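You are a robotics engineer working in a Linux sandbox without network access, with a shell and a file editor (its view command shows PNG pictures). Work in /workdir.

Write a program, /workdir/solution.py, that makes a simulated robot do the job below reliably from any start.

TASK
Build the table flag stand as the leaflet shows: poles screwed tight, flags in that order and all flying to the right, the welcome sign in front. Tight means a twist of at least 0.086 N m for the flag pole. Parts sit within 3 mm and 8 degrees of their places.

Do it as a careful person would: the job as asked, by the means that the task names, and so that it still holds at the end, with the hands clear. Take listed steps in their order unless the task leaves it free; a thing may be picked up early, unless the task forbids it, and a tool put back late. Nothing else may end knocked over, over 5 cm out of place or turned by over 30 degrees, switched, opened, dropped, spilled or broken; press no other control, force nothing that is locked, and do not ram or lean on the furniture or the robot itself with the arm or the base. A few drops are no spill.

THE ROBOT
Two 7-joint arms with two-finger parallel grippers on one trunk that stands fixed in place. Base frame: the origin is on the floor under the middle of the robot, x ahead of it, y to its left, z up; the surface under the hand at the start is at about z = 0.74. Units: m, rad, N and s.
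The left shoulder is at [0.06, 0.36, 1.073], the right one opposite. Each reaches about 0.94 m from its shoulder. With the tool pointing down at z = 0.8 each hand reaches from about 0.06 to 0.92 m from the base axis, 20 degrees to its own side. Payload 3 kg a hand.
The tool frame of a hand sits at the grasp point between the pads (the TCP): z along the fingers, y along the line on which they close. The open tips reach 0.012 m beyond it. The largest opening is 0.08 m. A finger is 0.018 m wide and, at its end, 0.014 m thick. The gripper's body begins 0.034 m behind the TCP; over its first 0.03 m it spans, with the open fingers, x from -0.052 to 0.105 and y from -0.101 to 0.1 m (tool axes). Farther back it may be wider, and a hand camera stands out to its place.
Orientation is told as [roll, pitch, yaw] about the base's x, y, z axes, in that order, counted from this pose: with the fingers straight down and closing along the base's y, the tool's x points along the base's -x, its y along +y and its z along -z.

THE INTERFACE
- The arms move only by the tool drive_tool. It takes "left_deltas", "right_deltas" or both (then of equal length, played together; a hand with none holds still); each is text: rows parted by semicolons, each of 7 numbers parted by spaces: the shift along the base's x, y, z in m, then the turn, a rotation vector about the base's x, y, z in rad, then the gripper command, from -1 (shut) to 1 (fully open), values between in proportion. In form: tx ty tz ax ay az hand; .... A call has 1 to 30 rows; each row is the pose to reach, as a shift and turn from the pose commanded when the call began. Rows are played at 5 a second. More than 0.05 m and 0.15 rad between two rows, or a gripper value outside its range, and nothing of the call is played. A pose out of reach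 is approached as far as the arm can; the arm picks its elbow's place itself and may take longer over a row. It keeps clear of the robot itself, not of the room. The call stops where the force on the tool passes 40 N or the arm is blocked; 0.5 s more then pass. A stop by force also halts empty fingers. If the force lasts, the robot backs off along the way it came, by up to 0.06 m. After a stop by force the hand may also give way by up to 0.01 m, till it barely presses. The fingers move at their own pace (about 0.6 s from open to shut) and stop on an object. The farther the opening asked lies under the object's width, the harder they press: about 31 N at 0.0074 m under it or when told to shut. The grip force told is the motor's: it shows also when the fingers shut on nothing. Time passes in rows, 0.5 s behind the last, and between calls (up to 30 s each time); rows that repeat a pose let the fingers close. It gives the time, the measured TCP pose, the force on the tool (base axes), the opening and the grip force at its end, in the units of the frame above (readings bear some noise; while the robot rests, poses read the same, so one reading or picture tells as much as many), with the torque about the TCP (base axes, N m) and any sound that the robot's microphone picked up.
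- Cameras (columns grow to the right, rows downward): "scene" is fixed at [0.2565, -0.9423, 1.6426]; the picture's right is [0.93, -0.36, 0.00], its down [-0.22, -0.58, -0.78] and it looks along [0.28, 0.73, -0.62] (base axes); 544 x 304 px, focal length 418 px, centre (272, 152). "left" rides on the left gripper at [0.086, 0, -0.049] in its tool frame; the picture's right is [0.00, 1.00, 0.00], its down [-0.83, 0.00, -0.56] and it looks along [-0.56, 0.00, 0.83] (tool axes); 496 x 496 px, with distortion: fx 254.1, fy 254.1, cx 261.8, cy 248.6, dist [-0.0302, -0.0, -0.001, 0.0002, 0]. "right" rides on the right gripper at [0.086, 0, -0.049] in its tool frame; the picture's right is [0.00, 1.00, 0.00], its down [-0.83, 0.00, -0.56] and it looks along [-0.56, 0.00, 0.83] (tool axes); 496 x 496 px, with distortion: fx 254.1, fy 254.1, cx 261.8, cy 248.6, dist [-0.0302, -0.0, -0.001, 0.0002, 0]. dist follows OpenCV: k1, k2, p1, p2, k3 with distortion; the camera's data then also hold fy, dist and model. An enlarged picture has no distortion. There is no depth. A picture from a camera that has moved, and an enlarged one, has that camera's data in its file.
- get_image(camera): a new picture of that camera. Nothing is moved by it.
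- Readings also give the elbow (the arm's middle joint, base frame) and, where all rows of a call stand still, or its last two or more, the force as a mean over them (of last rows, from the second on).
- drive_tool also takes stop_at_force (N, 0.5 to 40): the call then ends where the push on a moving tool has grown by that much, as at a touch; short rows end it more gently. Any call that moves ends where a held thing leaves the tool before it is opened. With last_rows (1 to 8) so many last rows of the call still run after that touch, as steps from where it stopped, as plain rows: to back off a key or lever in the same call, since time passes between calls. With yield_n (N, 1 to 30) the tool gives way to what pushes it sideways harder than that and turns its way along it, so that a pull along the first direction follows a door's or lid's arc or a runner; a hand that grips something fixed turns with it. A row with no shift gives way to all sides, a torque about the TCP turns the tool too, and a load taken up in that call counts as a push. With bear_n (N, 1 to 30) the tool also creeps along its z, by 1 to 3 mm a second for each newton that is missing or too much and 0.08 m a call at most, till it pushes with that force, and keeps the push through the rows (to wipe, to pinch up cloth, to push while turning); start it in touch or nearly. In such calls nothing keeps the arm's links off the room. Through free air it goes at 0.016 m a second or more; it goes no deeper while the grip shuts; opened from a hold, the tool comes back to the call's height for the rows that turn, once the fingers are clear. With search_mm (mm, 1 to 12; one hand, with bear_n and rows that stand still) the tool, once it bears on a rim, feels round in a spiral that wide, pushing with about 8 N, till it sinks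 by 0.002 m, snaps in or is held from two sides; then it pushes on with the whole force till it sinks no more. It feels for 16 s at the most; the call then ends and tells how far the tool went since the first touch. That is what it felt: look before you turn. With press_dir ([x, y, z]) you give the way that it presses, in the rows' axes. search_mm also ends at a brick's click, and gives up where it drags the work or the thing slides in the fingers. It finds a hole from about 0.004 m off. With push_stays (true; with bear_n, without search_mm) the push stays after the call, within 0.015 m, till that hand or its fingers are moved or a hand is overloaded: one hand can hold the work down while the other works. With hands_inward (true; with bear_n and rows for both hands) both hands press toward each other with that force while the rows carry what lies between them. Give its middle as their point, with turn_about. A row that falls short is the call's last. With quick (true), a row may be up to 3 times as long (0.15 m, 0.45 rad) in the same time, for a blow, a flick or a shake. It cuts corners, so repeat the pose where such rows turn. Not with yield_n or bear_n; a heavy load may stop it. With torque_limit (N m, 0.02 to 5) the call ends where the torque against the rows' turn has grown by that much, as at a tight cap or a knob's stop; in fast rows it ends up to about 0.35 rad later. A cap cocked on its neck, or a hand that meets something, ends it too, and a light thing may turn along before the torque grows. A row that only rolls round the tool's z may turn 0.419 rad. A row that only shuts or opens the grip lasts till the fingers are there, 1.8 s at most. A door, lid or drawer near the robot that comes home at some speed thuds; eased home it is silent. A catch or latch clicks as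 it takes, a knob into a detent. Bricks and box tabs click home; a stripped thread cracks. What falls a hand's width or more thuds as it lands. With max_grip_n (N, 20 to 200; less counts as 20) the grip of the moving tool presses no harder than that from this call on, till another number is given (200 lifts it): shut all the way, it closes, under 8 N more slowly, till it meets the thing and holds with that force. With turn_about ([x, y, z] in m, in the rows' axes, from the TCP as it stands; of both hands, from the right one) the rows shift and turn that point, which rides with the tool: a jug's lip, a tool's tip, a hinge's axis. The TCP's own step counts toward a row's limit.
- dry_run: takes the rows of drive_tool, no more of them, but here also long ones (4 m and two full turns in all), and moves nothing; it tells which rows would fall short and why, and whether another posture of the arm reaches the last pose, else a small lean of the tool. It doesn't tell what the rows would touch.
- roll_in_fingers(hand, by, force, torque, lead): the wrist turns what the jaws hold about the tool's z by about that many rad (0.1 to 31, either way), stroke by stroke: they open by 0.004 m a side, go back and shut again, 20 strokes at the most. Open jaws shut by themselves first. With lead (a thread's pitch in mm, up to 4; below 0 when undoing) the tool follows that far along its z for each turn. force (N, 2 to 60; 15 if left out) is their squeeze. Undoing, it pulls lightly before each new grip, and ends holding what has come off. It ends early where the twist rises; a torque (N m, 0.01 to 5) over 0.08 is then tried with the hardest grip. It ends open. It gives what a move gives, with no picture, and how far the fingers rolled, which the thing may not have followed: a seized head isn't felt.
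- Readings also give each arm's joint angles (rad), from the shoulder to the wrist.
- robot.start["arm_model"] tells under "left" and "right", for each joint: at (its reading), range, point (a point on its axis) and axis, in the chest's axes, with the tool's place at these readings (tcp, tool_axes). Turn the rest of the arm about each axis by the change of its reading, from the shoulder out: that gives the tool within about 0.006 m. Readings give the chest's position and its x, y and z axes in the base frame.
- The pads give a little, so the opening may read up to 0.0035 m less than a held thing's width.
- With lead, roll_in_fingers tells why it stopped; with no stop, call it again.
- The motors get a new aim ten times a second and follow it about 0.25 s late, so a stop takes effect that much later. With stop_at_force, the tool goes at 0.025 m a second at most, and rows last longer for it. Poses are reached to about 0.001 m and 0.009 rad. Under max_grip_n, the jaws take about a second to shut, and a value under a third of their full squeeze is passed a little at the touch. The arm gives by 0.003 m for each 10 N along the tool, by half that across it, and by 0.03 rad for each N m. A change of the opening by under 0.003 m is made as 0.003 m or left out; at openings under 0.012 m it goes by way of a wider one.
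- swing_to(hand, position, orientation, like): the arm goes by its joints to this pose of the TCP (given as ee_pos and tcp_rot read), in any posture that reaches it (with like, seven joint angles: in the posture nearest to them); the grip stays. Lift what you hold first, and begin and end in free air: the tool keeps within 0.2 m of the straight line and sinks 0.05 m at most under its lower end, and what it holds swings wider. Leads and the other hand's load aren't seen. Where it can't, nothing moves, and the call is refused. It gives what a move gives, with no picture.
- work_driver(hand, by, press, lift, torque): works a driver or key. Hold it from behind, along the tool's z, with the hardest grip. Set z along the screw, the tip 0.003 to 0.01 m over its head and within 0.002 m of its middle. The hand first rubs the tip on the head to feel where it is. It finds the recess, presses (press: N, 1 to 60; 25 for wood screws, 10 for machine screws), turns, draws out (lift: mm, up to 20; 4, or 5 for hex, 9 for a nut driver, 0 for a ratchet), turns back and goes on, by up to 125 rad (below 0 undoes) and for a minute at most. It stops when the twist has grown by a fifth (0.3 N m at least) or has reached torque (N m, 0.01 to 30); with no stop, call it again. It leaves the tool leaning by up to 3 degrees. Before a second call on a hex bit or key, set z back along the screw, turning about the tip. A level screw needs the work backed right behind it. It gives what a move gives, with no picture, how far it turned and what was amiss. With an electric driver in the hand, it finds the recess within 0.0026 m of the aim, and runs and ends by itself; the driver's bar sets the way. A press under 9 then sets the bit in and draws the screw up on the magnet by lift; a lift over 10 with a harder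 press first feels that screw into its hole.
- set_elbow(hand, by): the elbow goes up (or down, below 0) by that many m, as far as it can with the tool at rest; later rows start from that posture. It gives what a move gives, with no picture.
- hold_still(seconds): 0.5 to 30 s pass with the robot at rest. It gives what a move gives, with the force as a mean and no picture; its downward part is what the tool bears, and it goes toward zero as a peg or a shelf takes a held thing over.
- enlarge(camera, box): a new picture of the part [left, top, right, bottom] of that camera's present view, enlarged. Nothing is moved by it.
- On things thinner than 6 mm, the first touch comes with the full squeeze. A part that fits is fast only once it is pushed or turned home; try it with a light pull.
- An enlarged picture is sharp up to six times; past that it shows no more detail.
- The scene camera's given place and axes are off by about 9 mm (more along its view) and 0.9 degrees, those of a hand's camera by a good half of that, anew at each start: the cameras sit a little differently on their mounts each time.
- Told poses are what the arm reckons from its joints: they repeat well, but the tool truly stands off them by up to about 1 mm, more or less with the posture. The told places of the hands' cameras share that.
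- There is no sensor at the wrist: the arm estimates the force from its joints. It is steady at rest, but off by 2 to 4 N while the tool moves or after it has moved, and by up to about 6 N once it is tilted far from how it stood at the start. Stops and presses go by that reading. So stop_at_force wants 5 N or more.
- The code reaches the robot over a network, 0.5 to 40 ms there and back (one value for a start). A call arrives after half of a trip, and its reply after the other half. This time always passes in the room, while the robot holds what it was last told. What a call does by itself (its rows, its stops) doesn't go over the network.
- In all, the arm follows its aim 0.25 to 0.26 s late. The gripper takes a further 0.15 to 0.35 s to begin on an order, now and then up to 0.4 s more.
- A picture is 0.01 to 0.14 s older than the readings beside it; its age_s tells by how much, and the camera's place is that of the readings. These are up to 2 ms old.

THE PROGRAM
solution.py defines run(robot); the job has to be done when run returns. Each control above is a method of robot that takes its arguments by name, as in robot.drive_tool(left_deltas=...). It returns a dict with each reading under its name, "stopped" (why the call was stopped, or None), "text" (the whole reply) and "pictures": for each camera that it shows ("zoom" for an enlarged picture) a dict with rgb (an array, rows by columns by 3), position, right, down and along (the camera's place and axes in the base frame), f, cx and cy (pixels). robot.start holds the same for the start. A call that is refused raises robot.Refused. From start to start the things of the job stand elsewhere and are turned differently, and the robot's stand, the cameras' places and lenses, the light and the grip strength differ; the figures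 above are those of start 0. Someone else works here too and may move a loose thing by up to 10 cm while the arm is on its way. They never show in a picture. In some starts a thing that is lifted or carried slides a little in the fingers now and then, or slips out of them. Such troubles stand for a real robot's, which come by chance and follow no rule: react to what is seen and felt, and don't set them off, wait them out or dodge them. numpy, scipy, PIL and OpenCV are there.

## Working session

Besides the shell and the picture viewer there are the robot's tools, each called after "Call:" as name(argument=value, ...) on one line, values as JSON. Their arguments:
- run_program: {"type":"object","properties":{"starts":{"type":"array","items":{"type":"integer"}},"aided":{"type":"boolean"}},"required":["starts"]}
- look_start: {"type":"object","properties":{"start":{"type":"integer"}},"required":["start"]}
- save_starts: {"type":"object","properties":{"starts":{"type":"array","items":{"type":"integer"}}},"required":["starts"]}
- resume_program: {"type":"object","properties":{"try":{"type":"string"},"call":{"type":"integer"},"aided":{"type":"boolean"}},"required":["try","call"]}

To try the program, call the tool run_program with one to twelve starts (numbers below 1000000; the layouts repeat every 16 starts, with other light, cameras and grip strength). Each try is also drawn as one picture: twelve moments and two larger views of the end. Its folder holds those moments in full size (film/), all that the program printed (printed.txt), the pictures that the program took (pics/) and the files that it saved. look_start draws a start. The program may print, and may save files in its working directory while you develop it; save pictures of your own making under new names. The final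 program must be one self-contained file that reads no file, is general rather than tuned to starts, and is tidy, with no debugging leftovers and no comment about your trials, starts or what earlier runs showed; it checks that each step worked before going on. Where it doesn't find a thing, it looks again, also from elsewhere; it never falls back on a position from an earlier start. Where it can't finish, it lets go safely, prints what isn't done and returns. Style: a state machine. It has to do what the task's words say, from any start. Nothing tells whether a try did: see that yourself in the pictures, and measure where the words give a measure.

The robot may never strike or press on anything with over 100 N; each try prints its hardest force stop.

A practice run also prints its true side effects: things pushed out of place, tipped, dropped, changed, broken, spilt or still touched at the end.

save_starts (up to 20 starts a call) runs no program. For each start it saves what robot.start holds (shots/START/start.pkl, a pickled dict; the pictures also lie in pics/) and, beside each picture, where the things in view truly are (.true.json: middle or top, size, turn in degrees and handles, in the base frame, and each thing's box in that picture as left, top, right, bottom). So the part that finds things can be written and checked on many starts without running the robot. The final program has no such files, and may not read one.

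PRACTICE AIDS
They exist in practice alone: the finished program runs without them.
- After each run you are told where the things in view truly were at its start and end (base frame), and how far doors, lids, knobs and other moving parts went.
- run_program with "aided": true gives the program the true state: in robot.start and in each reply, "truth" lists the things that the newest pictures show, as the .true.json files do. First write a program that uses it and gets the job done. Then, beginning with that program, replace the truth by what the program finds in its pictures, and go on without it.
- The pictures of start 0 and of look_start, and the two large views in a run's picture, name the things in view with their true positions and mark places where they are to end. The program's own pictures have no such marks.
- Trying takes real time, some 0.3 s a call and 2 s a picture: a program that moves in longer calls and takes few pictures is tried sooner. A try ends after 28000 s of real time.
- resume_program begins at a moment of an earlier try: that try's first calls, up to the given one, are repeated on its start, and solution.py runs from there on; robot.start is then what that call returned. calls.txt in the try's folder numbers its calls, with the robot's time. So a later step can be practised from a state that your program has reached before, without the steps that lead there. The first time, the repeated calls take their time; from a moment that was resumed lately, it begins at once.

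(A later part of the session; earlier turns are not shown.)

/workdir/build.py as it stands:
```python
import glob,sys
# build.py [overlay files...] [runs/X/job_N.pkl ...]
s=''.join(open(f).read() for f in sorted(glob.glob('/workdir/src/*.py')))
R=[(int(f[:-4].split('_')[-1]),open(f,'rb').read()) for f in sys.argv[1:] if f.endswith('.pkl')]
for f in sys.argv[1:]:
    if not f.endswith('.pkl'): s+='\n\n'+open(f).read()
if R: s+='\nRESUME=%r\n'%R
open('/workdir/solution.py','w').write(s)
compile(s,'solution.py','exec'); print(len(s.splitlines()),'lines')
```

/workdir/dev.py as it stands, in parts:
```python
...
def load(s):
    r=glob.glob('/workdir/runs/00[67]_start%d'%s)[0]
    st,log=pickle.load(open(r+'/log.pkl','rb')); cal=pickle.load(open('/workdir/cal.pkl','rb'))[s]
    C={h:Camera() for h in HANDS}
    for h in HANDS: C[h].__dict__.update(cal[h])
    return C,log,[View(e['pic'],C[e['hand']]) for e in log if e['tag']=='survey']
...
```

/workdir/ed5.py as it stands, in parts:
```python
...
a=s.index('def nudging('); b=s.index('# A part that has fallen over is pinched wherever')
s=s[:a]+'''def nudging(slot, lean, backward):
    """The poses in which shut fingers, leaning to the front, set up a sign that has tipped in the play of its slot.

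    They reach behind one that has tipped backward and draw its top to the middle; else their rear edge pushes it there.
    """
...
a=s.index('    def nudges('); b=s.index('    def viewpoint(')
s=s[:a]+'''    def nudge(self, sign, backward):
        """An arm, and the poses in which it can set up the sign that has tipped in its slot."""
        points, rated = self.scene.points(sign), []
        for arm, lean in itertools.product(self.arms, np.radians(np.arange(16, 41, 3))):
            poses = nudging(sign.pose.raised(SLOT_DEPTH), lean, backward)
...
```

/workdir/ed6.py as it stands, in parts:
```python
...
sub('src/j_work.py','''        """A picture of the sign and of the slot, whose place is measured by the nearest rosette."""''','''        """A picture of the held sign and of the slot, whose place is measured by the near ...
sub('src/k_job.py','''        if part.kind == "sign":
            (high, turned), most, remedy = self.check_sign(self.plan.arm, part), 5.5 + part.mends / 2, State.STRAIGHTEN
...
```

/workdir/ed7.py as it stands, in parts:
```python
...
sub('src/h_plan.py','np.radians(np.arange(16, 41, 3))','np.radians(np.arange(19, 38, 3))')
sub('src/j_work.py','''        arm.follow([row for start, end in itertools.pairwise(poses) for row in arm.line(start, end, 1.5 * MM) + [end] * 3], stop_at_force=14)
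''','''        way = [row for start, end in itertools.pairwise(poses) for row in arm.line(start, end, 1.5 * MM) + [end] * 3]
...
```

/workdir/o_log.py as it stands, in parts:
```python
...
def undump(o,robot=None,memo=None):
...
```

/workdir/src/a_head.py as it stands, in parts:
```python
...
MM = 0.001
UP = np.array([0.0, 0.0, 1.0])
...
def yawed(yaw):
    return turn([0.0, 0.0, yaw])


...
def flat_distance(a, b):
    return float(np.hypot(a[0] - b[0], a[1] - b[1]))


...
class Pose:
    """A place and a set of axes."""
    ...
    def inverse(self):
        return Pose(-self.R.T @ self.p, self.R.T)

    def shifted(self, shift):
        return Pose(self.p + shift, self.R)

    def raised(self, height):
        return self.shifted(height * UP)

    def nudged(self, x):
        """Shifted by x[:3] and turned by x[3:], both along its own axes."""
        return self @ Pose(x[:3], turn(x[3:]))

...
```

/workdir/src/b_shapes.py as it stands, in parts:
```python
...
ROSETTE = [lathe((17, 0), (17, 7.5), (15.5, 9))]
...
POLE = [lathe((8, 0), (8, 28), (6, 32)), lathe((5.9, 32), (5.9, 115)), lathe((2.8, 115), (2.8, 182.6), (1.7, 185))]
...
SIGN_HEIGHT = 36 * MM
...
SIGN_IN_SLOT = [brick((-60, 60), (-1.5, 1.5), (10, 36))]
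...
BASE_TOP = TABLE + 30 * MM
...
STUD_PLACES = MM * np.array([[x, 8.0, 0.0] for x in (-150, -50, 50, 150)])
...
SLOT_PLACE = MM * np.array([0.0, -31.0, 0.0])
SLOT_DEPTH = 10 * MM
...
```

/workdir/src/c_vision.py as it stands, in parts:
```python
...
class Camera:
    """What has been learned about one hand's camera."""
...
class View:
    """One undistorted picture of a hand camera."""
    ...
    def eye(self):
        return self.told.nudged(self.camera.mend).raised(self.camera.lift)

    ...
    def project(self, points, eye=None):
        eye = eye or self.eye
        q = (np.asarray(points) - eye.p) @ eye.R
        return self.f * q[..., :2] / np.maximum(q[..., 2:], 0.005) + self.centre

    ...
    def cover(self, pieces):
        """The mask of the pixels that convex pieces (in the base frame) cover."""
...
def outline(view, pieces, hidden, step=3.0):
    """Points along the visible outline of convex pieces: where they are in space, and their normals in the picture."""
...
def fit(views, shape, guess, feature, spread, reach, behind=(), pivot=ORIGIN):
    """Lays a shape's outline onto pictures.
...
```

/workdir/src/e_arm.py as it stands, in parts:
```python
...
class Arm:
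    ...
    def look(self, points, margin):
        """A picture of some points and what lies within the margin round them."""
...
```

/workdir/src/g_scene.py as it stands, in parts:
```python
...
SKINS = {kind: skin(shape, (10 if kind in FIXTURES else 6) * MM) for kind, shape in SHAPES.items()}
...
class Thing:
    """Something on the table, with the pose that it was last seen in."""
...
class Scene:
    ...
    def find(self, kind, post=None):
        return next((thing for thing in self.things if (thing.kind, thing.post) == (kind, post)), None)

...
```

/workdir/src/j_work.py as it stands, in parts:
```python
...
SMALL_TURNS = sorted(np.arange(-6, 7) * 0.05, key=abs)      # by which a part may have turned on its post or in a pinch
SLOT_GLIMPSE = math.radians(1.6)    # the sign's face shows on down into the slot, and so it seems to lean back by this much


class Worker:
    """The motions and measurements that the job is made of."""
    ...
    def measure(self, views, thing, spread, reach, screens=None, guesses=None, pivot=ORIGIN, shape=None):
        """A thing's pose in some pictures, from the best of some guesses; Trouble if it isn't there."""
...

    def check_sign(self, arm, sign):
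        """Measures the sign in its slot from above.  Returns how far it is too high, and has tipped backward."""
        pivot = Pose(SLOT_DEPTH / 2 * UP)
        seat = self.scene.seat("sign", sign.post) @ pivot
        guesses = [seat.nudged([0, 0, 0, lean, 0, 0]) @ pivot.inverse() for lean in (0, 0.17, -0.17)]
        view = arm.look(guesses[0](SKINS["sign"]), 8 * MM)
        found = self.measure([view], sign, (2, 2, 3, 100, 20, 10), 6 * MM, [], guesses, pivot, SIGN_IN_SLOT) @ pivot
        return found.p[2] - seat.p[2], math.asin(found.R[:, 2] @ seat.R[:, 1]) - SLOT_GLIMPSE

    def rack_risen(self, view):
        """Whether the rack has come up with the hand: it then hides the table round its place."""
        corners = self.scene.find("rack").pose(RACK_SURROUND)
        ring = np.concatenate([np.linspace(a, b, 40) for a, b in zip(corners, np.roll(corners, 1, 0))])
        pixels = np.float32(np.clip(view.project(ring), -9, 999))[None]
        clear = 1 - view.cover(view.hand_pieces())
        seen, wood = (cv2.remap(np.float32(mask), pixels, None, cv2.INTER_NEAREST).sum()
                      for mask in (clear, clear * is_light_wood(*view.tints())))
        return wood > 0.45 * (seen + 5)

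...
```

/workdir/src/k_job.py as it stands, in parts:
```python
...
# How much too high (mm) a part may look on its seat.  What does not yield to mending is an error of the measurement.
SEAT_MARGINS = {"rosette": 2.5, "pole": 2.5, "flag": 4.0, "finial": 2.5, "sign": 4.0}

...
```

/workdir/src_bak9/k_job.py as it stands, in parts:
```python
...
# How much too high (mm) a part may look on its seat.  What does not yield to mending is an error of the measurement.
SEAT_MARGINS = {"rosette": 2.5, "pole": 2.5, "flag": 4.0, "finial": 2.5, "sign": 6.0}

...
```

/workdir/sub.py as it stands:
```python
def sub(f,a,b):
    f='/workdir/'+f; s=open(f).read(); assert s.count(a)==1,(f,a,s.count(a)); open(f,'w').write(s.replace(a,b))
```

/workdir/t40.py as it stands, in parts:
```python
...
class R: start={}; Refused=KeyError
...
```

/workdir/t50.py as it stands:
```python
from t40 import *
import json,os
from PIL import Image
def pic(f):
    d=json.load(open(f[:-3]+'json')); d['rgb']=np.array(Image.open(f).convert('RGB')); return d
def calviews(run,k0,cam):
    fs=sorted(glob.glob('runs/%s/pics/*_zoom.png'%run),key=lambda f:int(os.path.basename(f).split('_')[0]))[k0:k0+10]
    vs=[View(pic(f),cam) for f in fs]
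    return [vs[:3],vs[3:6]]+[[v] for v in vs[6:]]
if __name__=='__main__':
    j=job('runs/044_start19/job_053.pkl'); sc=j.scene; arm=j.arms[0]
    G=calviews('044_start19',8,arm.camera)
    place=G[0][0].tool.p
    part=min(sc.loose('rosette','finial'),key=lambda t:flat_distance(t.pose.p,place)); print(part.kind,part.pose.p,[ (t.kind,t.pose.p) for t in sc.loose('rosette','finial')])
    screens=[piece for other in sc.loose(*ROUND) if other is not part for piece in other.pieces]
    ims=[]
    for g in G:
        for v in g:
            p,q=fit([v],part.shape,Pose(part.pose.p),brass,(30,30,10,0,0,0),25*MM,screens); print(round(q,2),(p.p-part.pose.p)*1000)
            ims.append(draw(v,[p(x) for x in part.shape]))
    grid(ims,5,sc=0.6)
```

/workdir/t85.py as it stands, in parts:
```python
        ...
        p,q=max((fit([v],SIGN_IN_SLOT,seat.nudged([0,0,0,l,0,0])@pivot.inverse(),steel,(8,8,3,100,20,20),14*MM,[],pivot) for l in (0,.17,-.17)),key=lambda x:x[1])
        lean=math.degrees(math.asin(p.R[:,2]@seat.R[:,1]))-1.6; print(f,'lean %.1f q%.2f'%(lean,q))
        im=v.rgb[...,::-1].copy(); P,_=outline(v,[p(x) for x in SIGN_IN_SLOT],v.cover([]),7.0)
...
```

View /workdir/pics/m1.png

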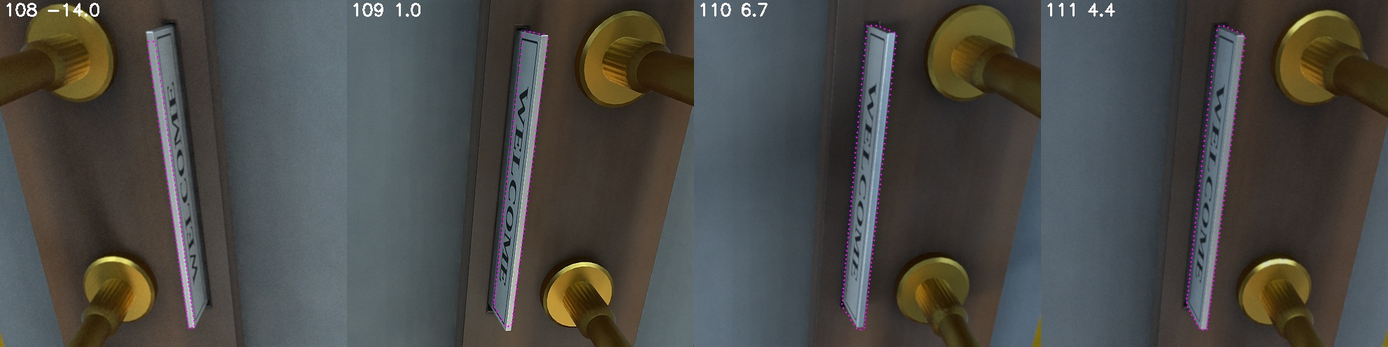

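View /workdir/runs/060_start110/film.png

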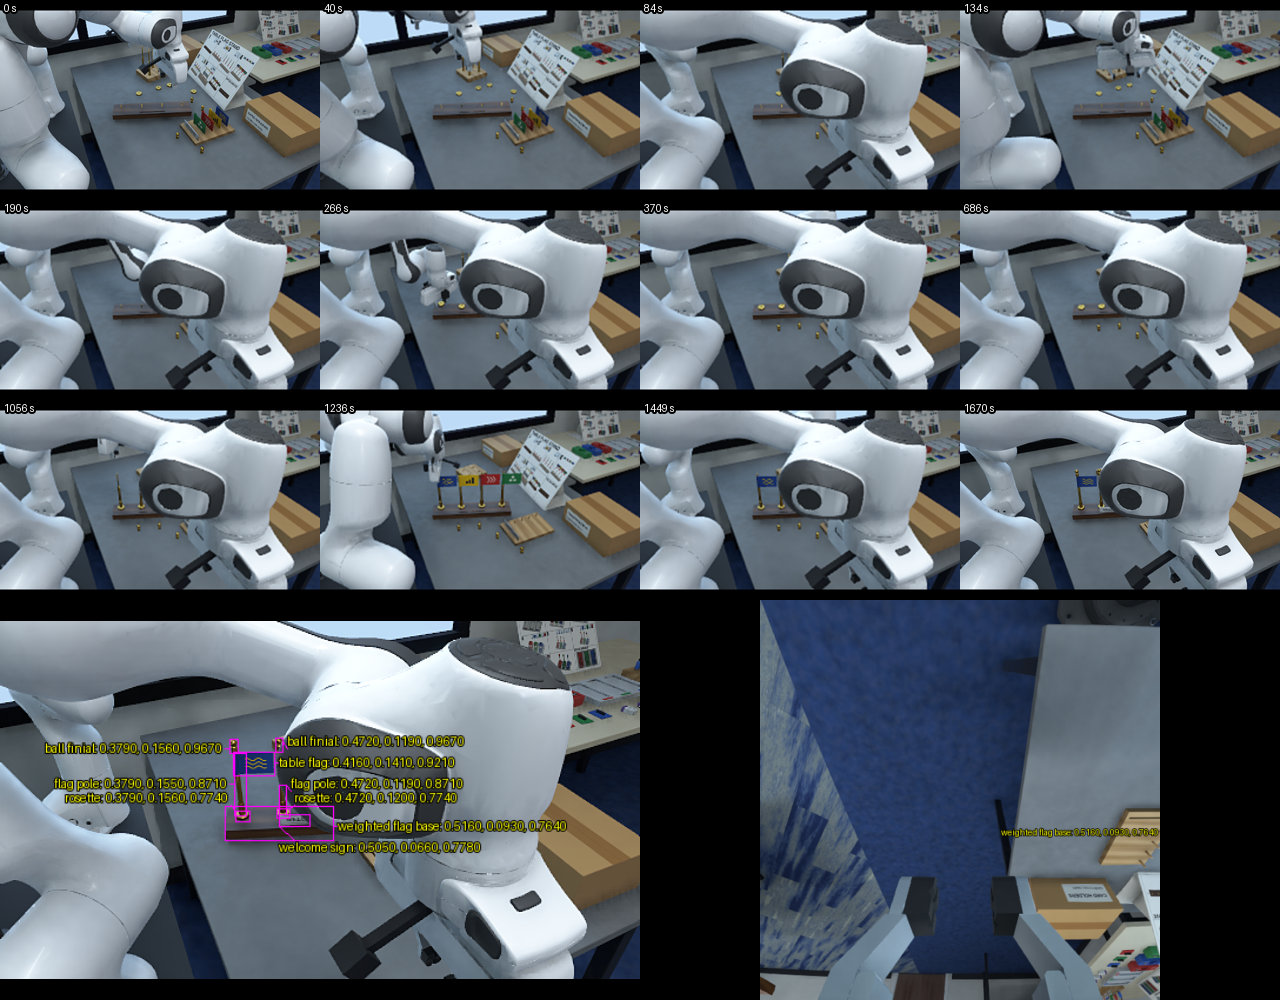

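```bash
cd /workdir && cat > t86.py <<'EOF'
from t50 import *
from multiprocessing import Pool
pivot=Pose(SLOT_DEPTH/2*UP)
def est(v,seat,reach):
    F=[fit([v],SIGN_IN_SLOT,seat.nudged([0,0,0,l,0,0])@pivot.inverse(),steel,(2,2,3,100,20,10),reach*MM,[],pivot) for l in (0,.17,-.17)]
    p,q=max(F,key=lambda x:x[1]); return math.degrees(math.asin(p.R[:,2]@seat.R[:,1]))-1.6,q,seat.inverse()((p@pivot).p)*1000
def plain(run,f,x,y,yaw):
    base=Pose([x,y,BASE_TOP],yawed(math.radians(yaw))); v=View(pic('runs/%s/pics/%s_zoom.png'%(run,f)),Camera(),0.014); d=[]
    for k in (1,2):
        g=base@Pose(STUD_PLACES[k]); p,q=fit([v],ROSETTE,g,brass,(8,8,0.1,0,0,0),14*MM,[g.raised(0.009)(z) for z in POLE]); d.append(p.p-g.p)
    return run,None,v,(base@Pose(SLOT_PLACE-SLOT_DEPTH/2*UP)).shifted(np.mean(d,0))
def one(a):
    if isinstance(a,str):
        out,seat,tr,sc=undump(pickle.load(open(a,'rb'))); n,t,v,seat=a[14:-4],tr[0]*np.sign(tr[2]),out['edge'],seat@pivot
    else: n,t,v,seat=plain(*a)
    return '%s %s '%(n,t)+' | '.join(' '.join('%5.1f'%est(v,seat@Pose([0,e*MM,0]),r)[0] for e in (-2,0,2)) for r in (6,3.5))
if __name__=='__main__':
    A=[('060_start108',806,0.491,0.196,67),('060_start109',728,0.619,0.259,-93),('060_start110',730,0.516,0.093,-21),('060_start111',706,0.564,-0.049,-90)]
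    with Pool(2) as P: print('\n'.join(P.map(one,A+sorted(glob.glob('runs/059*/tilt_*.pkl'))[::2])))
EOF
time python t86.py
```

```text
060_start108 None   4.5 -13.5 -13.5 |   4.5   4.3 -13.7
060_start109 None   7.2   7.9   6.7 |   7.2  -0.3  -0.5
060_start110 None   7.0   6.4   6.2 |   7.0   6.4   6.2
060_start111 None   4.5   4.3   4.3 |   4.5   4.3   4.3
104/tilt_178 0.0   1.0   1.0   1.1 |   1.0   1.0   1.1
104/tilt_211 9.0   8.5   8.3   8.0 |   8.5   8.3   8.0
104/tilt_257 -10.0 -10.6 -10.8 -10.9 | -10.6 -10.8 -10.9
104/tilt_279 0.0  -0.1  -0.3  -8.9 |  -0.1  -0.3  -0.7
104/tilt_311 -10.0 -10.4 -10.6 -10.6 | -10.4 -10.6 -10.6
104/tilt_337 0.0   0.0  -0.2  -0.6 |   0.0  -0.2  -0.6
14/tilt_198 10.0  11.8  11.5  11.2 |  11.8  11.5  11.2
14/tilt_246 -9.0  -9.8  -9.9 -10.0 |  -9.8  -9.9 -10.0
14/tilt_292 10.0  11.9  11.6  11.3 |  11.9  11.6  11.3
14/tilt_337 -9.0  -9.8 -10.0 -10.0 |  -9.8 -10.0 -10.2
4/tilt_183 4.0   3.8   3.3   3.3 |   3.8   3.3   3.3
4/tilt_207 -0.0   0.3   0.4  -0.1 |   0.3   0.4  -0.1
4/tilt_233 -10.0 -10.5 -10.6 -10.7 | -10.5 -10.6 -10.7
4/tilt_257 4.0   4.5   4.3   3.8 |   4.6   4.3   3.8
4/tilt_281 -0.0   0.2   0.2  -0.1 |   0.2   0.2  -0.1
4/tilt_310 -10.0  -9.7  -9.8 -10.0 |  -9.7  -9.8 -10.0
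5/tilt_228 5.0   6.2   5.6   5.6 |   6.2   5.9   5.6
5/tilt_257 -10.0 -10.1 -10.8 -11.0 | -10.1 -10.8 -11.0
5/tilt_299 -10.0 -10.7 -10.4 -11.0 | -10.7 -10.4 -11.0
5/tilt_339 3.0   3.7   3.5   3.2 |   3.7   3.5   3.2
5/tilt_373 -10.0 -10.4  -9.9 -10.7 | -10.4 -10.1 -10.7
5/tilt_410 0.0   0.6   0.4  -0.1 |   0.6   0.4  -0.1
real	0m12.817s
user	0m22.703s
sys	0m0.252s
```

```bash
cd /workdir && cat > t87.py <<'EOF'
from t86 import *
A=[('060_start108',806,0.491,0.196,67),('060_start109',728,0.619,0.259,-93),('060_start110',730,0.516,0.093,-21),('060_start111',706,0.564,-0.049,-90)]
ims=[]
for a in A:
    n,t,v,seat=plain(*a)
    for e in (-1.5,0,1.5):
        s=seat@Pose([0,e*MM,0]); o=''
        for l in (0,.17,-.17):
            p,q=fit([v],SIGN_IN_SLOT,s.nudged([0,0,0,l,0,0])@pivot.inverse(),steel,(2,2,3,100,20,10),6*MM,[],pivot); d=seat.inverse()((p@pivot).p)*1000
            o+=' | %5.1f q%.2f y%4.1f h%4.1f top%4.1f'%(math.degrees(math.asin(p.R[:,2]@seat.R[:,1]))-1.6,q,d[1],d[2],seat.inverse()(p([0,0,0.036]))[1]*1000)
            if e==0 and n[-1]=='9':
                im=v.rgb[...,::-1].copy(); P,_=outline(v,[p(x) for x in SIGN_IN_SLOT],v.cover([]),9.0); im=cv2.resize(im,None,fx=2,fy=2)
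                for u in v.project(P): cv2.circle(im,tuple(np.round(2*u+0.5).astype(int)),1,(255,0,255),-1)
                ims.append(im[:,350:680])
        print(n,e,o)
cv2.imwrite('pics/m1.png',np.hstack(ims))
EOF
python t87.py
```

```text
060_start108 -1.5  |   4.0 q0.96 y-2.8 h 0.2 top 0.3 |  -8.1 q0.71 y 3.3 h 3.4 top-0.2 |   4.5 q0.96 y-2.9 h 0.0 top 0.4
060_start108 0  |   3.9 q0.95 y-2.6 h-0.4 top 0.4 | -13.5 q0.98 y 6.0 h 4.4 top-0.4 |   4.3 q0.95 y-2.7 h-0.5 top 0.5
060_start108 1.5  |   3.2 q0.98 y-2.5 h 0.1 top 0.1 | -13.4 q0.98 y 6.6 h 1.6 top 0.2 |   4.1 q0.95 y-2.5 h-1.1 top 0.6
060_start109 -1.5  |  -0.1 q0.96 y-0.8 h 3.9 top 0.0 | -10.8 q0.66 y-2.0 h-0.4 top-7.0 |   7.2 q0.94 y-3.7 h 0.3 top 1.1
060_start109 0  |   0.2 q0.95 y-0.3 h 1.4 top 0.7 |  -9.5 q0.71 y 4.7 h 2.9 top 0.5 |   7.9 q0.95 y-3.5 h-1.4 top 1.6
060_start109 1.5  |  -0.5 q0.95 y-0.4 h 2.9 top 0.2 |  -9.9 q0.73 y 4.8 h 3.1 top 0.4 |   7.7 q0.95 y-3.3 h-1.9 top 1.7
060_start110 -1.5  |   6.7 q0.95 y 0.1 h-4.5 top 4.6 | -10.9 q0.56 y 1.0 h 0.6 top-4.0 |   6.9 q0.94 y-0.1 h-3.8 top 4.5
060_start110 0  |   6.4 q0.94 y 0.2 h-4.5 top 4.5 | -11.3 q0.57 y 1.1 h 0.4 top-4.1 |   6.8 q0.93 y 0.0 h-4.2 top 4.5
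060_start110 1.5  |   6.3 q0.94 y 0.4 h-5.3 top 4.7 | -11.7 q0.93 y 8.4 h 2.4 top 2.9 |   6.5 q0.93 y 0.2 h-4.5 top 4.6
060_start111 -1.5  |   4.5 q0.98 y 0.6 h-1.9 top 3.9 | -12.0 q0.55 y 1.6 h 0.7 top-4.0 |   4.8 q0.98 y 0.4 h-1.6 top 3.8
060_start111 0  |   4.3 q0.98 y 0.7 h-2.2 top 3.9 | -12.4 q0.57 y 1.7 h 0.5 top-4.1 |   4.6 q0.98 y 0.6 h-2.0 top 3.9
060_start111 1.5  |   4.1 q0.98 y 0.8 h-2.6 top 3.9 |  -7.9 q0.70 y 6.3 h 2.0 top 2.9 |   4.4 q0.98 y 0.7 h-2.4 top 3.9
```

View /workdir/pics/m1.png

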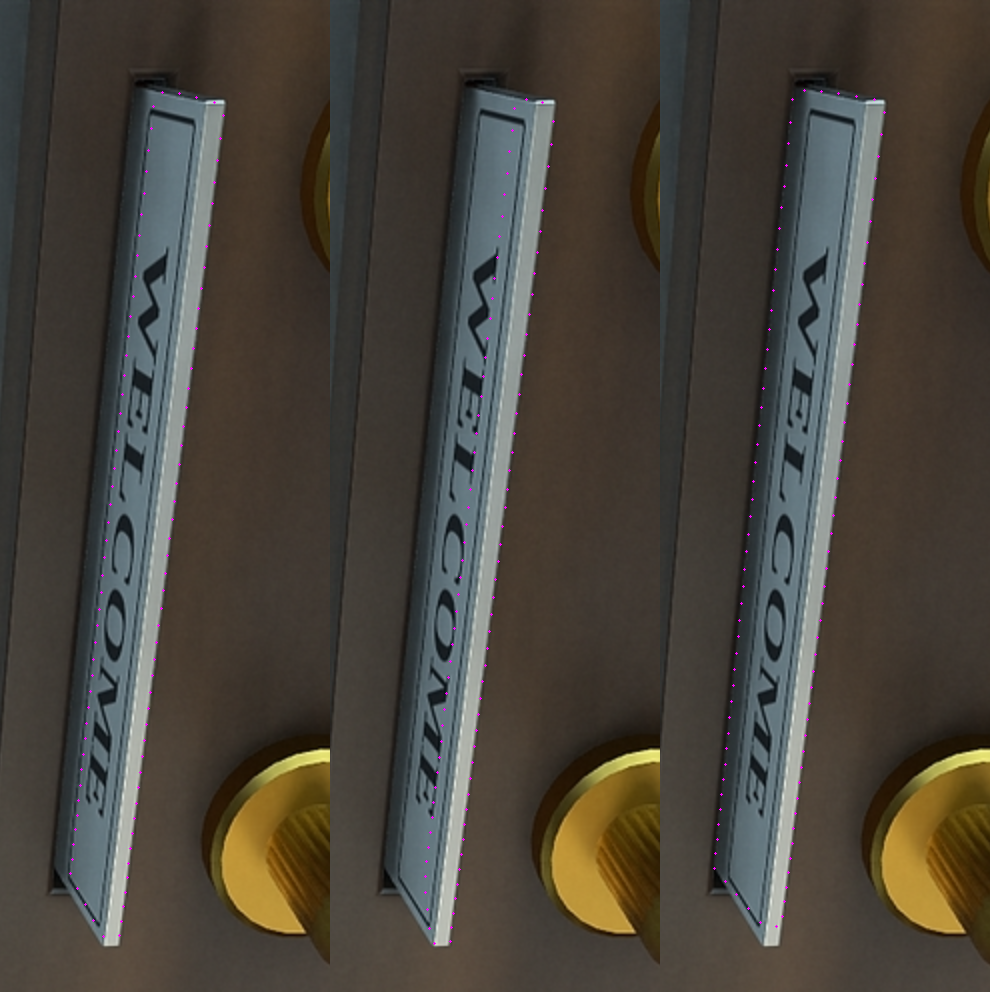

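```bash
cd /workdir && cat > t88.py <<'EOF'
from t86 import *
def ros(v,g):
    p,q=fit([v],ROSETTE,g,brass,(3,3,0.3,0,0,0),5*MM,[g.raised(0.009)(z) for z in POLE]); return p.p-g.p,q
def top(v,seat):
    F=[fit([v],SIGN_IN_SLOT,seat.nudged([0,0,0,l,0,0])@pivot.inverse(),steel,(2,2,3,100,20,10),6*MM,[],pivot) for l in (0,.17,-.17)]
    o=[]
    for p,q in sorted(F,key=lambda x:-x[1]):
        if q>0.85 or not o:
            t,e=seat.inverse()([p(SIGN_HEIGHT*UP),v.eye.p]); o.append(t[1]+(e[1]-t[1])*(0.031-t[2])/(e[2]-t[2]))
    return np.array(o)
def two(a):
    if isinstance(a,str):
        out,seat,tr,sc=undump(pickle.load(open(a,'rb'))); n,t,v,seat=a[14:-4],tr[0]*np.sign(tr[2]),out['edge'],seat@pivot
        G=[sc.find('rosette',k).pose for k in (1,2)]
    else:
        n,t,v,seat=plain(*a); G=[seat@Pose(STUD_PLACES[k]-SLOT_PLACE+SLOT_DEPTH/2*UP) for k in (1,2)]
    G.sort(key=lambda g:flat_distance(g.p,v.eye.p)); Rr=[ros(v,g) for g in G]; T=top(v,seat); dy=[d@seat.R[:,1] for d,q in Rr]
    return '%s %s plain %s ros %s -> near %.1f far %.1f'%(n,t,np.round(np.degrees(T/0.031),1),['%.1f q%.2f'%(y*1000,q) for y,(d,q) in zip(dy,Rr)],*[math.degrees((T[0]-y)/0.031) for y in dy])
if __name__=='__main__':
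    A=[('060_start108',806,0.491,0.196,67),('060_start109',728,0.619,0.259,-93),('060_start110',730,0.516,0.093,-21),('060_start111',706,0.564,-0.049,-90)]
    with Pool(2) as P: print('\n'.join(P.map(two,A+sorted(glob.glob('runs/059*/tilt_*.pkl'))[::2])))
EOF
python t88.py; grep -n "def shift_post" -A8 src/g_scene.py
```

```text
060_start108 None plain [0.8 0.6 0.5] ros ['0.5 q0.93', '-0.5 q0.94'] -> near -0.2 far 1.8
060_start109 None plain [2.2 1.9] ros ['0.4 q0.96', '-0.4 q0.99'] -> near 1.5 far 2.9
060_start110 None plain [6.5 6.7] ros ['-0.0 q0.98', '-0.1 q0.96'] -> near 6.5 far 6.6
060_start111 None plain [6.2 6.3] ros ['-0.2 q0.93', '-0.0 q1.00'] -> near 6.5 far 6.2
104/tilt_178 0.0 plain [2.3] ros ['0.2 q0.98', '0.0 q1.00'] -> near 1.9 far 2.3
104/tilt_211 9.0 plain [10.5  2.9] ros ['0.1 q0.97', '-0.1 q1.00'] -> near 10.4 far 10.7
104/tilt_257 -10.0 plain [-8.6] ros ['-0.1 q0.99', '-0.4 q1.00'] -> near -8.4 far -7.9
104/tilt_279 0.0 plain [2.9] ros ['-0.1 q1.00', '-0.3 q1.00'] -> near 3.1 far 3.5
104/tilt_311 -10.0 plain [-8.1] ros ['0.0 q0.99', '-0.2 q1.00'] -> near -8.2 far -7.8
104/tilt_337 0.0 plain [2.9] ros ['-0.1 q0.97', '-0.4 q1.00'] -> near 3.1 far 3.6
14/tilt_198 10.0 plain [10.8  2.8] ros ['0.7 q1.00', '0.3 q1.00'] -> near 9.5 far 10.3
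14/tilt_246 -9.0 plain [-8.4 -8.1] ros ['0.8 q0.99', '0.3 q1.00'] -> near -9.9 far -9.0
14/tilt_292 10.0 plain [10.8  2.8] ros ['0.7 q1.00', '0.2 q1.00'] -> near 9.5 far 10.4
14/tilt_337 -9.0 plain [-8.7] ros ['0.6 q1.00', '0.2 q1.00'] -> near -9.8 far -9.0
4/tilt_183 4.0 plain [7.9 8. ] ros ['-0.2 q0.94', '-0.1 q1.00'] -> near 8.3 far 8.1
4/tilt_207 -0.0 plain [3.2 3.1] ros ['-0.1 q0.93', '0.0 q1.00'] -> near 3.4 far 3.2
4/tilt_233 -10.0 plain [-6.4] ros ['-0.2 q0.95', '-0.1 q1.00'] -> near -6.1 far -6.3
4/tilt_257 4.0 plain [7.6 7.5] ros ['-0.9 q0.94', '-0.7 q1.00'] -> near 9.2 far 8.9
4/tilt_281 -0.0 plain [2.1 2.  2.2] ros ['-0.7 q0.94', '-0.6 q1.00'] -> near 3.4 far 3.1
4/tilt_310 -10.0 plain [-6.7] ros ['-0.6 q0.94', '-0.5 q1.00'] -> near -5.5 far -5.8
5/tilt_228 5.0 plain [8.2 8.3] ros ['0.7 q0.97', '0.2 q1.00'] -> near 6.9 far 7.7
5/tilt_257 -10.0 plain [-7.8] ros ['0.8 q0.97', '0.4 q1.00'] -> near -9.3 far -8.5
5/tilt_299 -10.0 plain [-7.7] ros ['0.8 q0.94', '0.4 q1.00'] -> near -9.2 far -8.4
5/tilt_339 3.0 plain [6.3 6.2] ros ['0.7 q0.97', '0.2 q0.99'] -> near 5.1 far 5.9
5/tilt_373 -10.0 plain [-7.5 -7.6] ros ['0.7 q0.98', '0.3 q0.98'] -> near -8.8 far -8.0
5/tilt_410 0.0 plain [3.7 3.6] ros ['0.7 q0.97', '0.2 q0.99'] -> near 2.4 far 3.3
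100:    def shift_post(self, post, shift):
101-        """Moves a post with all that is on it, and lays the base under the posts anew."""
102-        for thing in self.on_post(post):
103-            thing.pose = thing.pose.shifted(at_height(shift, 0))
104-        studs = np.array([self.find("stud", post).pose.p for post in POSTS])
105-        along = STUD_PLACES[:, 0] @ studs
106-        axes = yawed(math.atan2(along[1], along[0]))
107-        self.find("base").pose = Pose(studs.mean(0) - axes @ STUD_PLACES.mean(0), axes)
108-
```

```bash
cd /workdir && cat > ed8.py <<'EOF'
from sub import sub
s=open('src/j_work.py').read()
a=s.index('    def check_sign('); b=s.index('    def rack_risen(')
s=s[:a]+'''    def check_sign(self, arm, sign):
        """Measures the sign in its slot from above.  Returns how far it is too high, and has tipped backward.

        Its foot is lost in the slot's shadow; so the angle is told by the line of sight to its top.
        """
        pivot, arm_length = Pose(SLOT_DEPTH / 2 * UP), SIGN_HEIGHT - SLOT_DEPTH / 2
        seat = self.scene.seat("sign", sign.post) @ pivot
        guesses = [seat.nudged([0, 0, 0, lean, 0, 0]) @ pivot.inverse() for lean in (0, 0.17, -0.17)]
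        view = arm.look(guesses[0](SKINS["sign"]), 8 * MM)
        found = self.measure([view], sign, (2, 2, 3, 100, 20, 10), 3.5 * MM, [], guesses, pivot, SIGN_IN_SLOT)
        top, eye = seat.inverse()([found(SIGN_HEIGHT * UP), view.eye.p])
        offset = top[1] + (eye[1] - top[1]) * (arm_length - top[2]) / (eye[2] - top[2])
        return top[2] - arm_length, (offset - UPRIGHT_TOP) / arm_length

'''+s[b:]
s=s.replace('arm_length','height')
open('src/j_work.py','w').write(s)
sub('src/j_work.py','''SLOT_GLIMPSE = math.radians(1.6)    # the sign's face shows on down into the slot, and so it seems to lean back by this much
''','''UPRIGHT_TOP = 1 * MM        # how far behind the slot's line the top of the upright sign shows
''')
sub('src/k_job.py','"finial": 2.5, "sign": 4.0}','"finial": 2.5, "sign": 6.0}')
EOF
python ed8.py && python build.py && cat > t89.py <<'EOF'
from t86 import *
def three(a):
    if isinstance(a,str):
        out,seat,tr,sc=undump(pickle.load(open(a,'rb'))); n,t,v=a[14:-4],tr[0]*np.sign(tr[2]),out['edge']
    else: n,t,v,seat=plain(*a); seat=seat@pivot.inverse(); t=99
    w=Worker(R); o=[]
    class A: look=staticmethod(lambda p,m: v)
    for e in (-1.5,0,1.5):
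        w.scene.seat=lambda k,p: seat@Pose([0,e*MM,0])
        try: h,l=w.check_sign(A,Thing('sign',seat)); o.append('%5.1f h%4.1f'%(math.degrees(l+e/31),h*1000))
        except Trouble: o.append('trouble')
    return t,n,' | '.join(o)
if __name__=='__main__':
    A=[('060_start108',806,0.491,0.196,67),('060_start109',728,0.619,0.259,-93),('060_start110',730,0.516,0.093,-21),('060_start111',706,0.564,-0.049,-90)]
    with Pool(2) as P:
        for x in sorted(P.map(three,A+sorted(glob.glob('runs/059*/tilt_*.pkl')))): print(*x)
EOF
python t89.py
```

```text
2795 lines
-10.0 104/tilt_257 -10.4 h 1.2 | -10.5 h 0.9 | -10.5 h 0.8
-10.0 104/tilt_269 -10.1 h 1.0 | -10.1 h 0.8 | -10.1 h 0.6
-10.0 104/tilt_311  -9.9 h 1.2 |  -9.9 h 1.0 | -10.0 h 0.8
-10.0 104/tilt_325  -9.6 h 1.2 |  -9.6 h 1.0 |  -9.7 h 0.8
-10.0 4/tilt_222  -8.9 h 0.6 |  -9.0 h 0.5 |  -9.0 h 0.1
-10.0 4/tilt_233  -8.2 h 0.6 |  -8.3 h 0.1 |  -8.3 h-0.1
-10.0 4/tilt_247  -8.0 h 1.2 |  -8.2 h 0.7 |  -8.2 h 0.3
-10.0 4/tilt_296  -9.0 h 0.6 |  -9.0 h 0.4 |  -9.0 h 0.1
-10.0 4/tilt_310  -8.5 h 0.5 |  -8.5 h 0.5 |  -8.6 h 0.1
-10.0 5/tilt_257  -9.4 h-0.6 |  -9.6 h 1.1 |  -9.7 h 1.0
-10.0 5/tilt_278  -9.9 h 0.4 | -10.0 h 1.0 | -10.0 h-0.1
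-10.0 5/tilt_299  -9.7 h 1.5 |  -9.5 h-1.1 |  -9.8 h 1.0
-10.0 5/tilt_351  -9.5 h 0.9 |  -9.6 h 1.2 |  -9.7 h 0.7
-10.0 5/tilt_373  -9.5 h 1.4 |  -9.4 h-0.7 |  -9.6 h 1.1
-10.0 5/tilt_392  -9.5 h 1.4 |  -9.6 h 0.9 |  -9.6 h 1.0
-9.0 14/tilt_246 -10.3 h-0.9 | -10.2 h-2.0 | -10.3 h-2.2
-9.0 14/tilt_337 -10.5 h-1.1 | -10.5 h-1.2 | -10.4 h-2.2
-6.0 104/tilt_234  -6.4 h 0.7 |  -6.5 h 0.3 |  -6.5 h-0.2
0.0 104/tilt_178   0.5 h 0.3 |   0.4 h-0.1 |   0.3 h-0.6
0.0 104/tilt_279   1.1 h 0.6 |   1.1 h 0.4 |   1.0 h 0.1
0.0 104/tilt_337   1.1 h 0.7 |   1.1 h 0.5 |   1.0 h 0.1
-0.0 14/tilt_222  -1.4 h-1.7 |  -1.4 h-2.1 |  -1.4 h-2.3
0.0 14/tilt_269   0.5 h-1.1 |   0.6 h-1.2 |   0.4 h-1.8
-0.0 14/tilt_313  -1.8 h-1.6 |  -1.8 h-1.9 |  -1.9 h-2.3
0.0 14/tilt_356   1.0 h-1.1 |   0.9 h-1.5 |   0.8 h-1.8
-0.0 4/tilt_207   1.3 h 0.3 |   1.4 h 0.2 |   1.3 h-0.5
-0.0 4/tilt_281   0.3 h 0.3 |   0.2 h-0.1 |   0.1 h-0.8
0.0 4/tilt_320   2.3 h-0.1 |   2.2 h-0.6 |   2.1 h-0.7
0.0 5/tilt_321   1.8 h 0.7 |   1.8 h 0.2 |   1.6 h-0.5
0.0 5/tilt_410   1.9 h 0.7 |   1.9 h 0.2 |   1.7 h-0.4
3.0 5/tilt_339   4.5 h 0.5 |   4.5 h 0.1 |   4.4 h-0.4
4.0 14/tilt_179   4.2 h-0.9 |   4.0 h-1.5 |   3.9 h-1.9
4.0 4/tilt_183   6.3 h 0.5 |   6.1 h-0.2 |   6.0 h-0.5
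4.0 4/tilt_257   5.9 h-0.1 |   5.8 h-0.5 |   5.7 h-0.9
5.0 104/tilt_291   5.5 h 0.5 |   5.4 h 0.2 |   5.2 h-0.4
5.0 5/tilt_228   6.5 h 0.2 |   6.4 h-0.2 |   6.3 h-0.6
5.0 5/tilt_246   6.6 h-0.0 |   6.6 h-0.4 |   6.5 h-0.8
7.0 104/tilt_192   7.5 h 0.2 |   7.4 h-0.2 |   7.3 h-0.6
7.0 4/tilt_193   8.9 h-0.3 |   8.8 h-0.7 |   8.7 h-1.4
7.0 4/tilt_270   8.7 h-0.3 |   8.6 h-0.7 |   8.5 h-1.0
9.0 104/tilt_211   8.7 h 0.1 |   8.7 h-0.4 |   8.6 h-0.7
10.0 14/tilt_198   9.1 h-2.1 |   9.0 h-2.6 |   8.9 h-3.0
10.0 14/tilt_292   9.0 h-2.1 |   8.9 h-2.5 |   8.8 h-3.0
99 060_start108  -1.2 h-0.2 |  -1.2 h-0.7 |  -1.2 h 3.4
99 060_start109  -0.1 h 3.9 |  -0.1 h 3.3 |   0.2 h-2.3
99 060_start110   4.9 h-4.2 |   4.7 h-4.8 |   4.6 h-5.6
99 060_start111   4.4 h-2.1 |   4.3 h-2.4 |   4.4 h-2.5
```

```bash
cd /workdir && python build.py && cp solution.py sol_061.py && rm -rf src_bak12 && cp -r src src_bak12 && grep -n "SLOT_GLIMPSE" solution.py; grep -n "def check_sign" -A16 solution.py; grep -c "height" solution.py
```

```text
2795 lines
2019:    def check_sign(self, arm, sign):
2020-        """Measures the sign in its slot from above.  Returns how far it is too high, and has tipped backward.
2021-
2022-        Its foot is lost in the slot's shadow; so the angle is told by the line of sight to its top.
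2023-        """
2024-        pivot, height = Pose(SLOT_DEPTH / 2 * UP), SIGN_HEIGHT - SLOT_DEPTH / 2
2025-        seat = self.scene.seat("sign", sign.post) @ pivot
2026-        guesses = [seat.nudged([0, 0, 0, lean, 0, 0]) @ pivot.inverse() for lean in (0, 0.17, -0.17)]
2027-        view = arm.look(guesses[0](SKINS["sign"]), 8 * MM)
2028-        found = self.measure([view], sign, (2, 2, 3, 100, 20, 10), 3.5 * MM, [], guesses, pivot, SIGN_IN_SLOT)
2029-        top, eye = seat.inverse()([found(SIGN_HEIGHT * UP), view.eye.p])
2030-        offset = top[1] + (eye[1] - top[1]) * (height - top[2]) / (eye[2] - top[2])
2031-        return top[2] - height, (offset - UPRIGHT_TOP) / height
2032-
2033-    def rack_risen(self, view):
2034-        """Whether the rack has come up with the hand: it then hides the table round its place."""
2035-        corners = self.scene.find("rack").pose(RACK_SURROUND)
52
```

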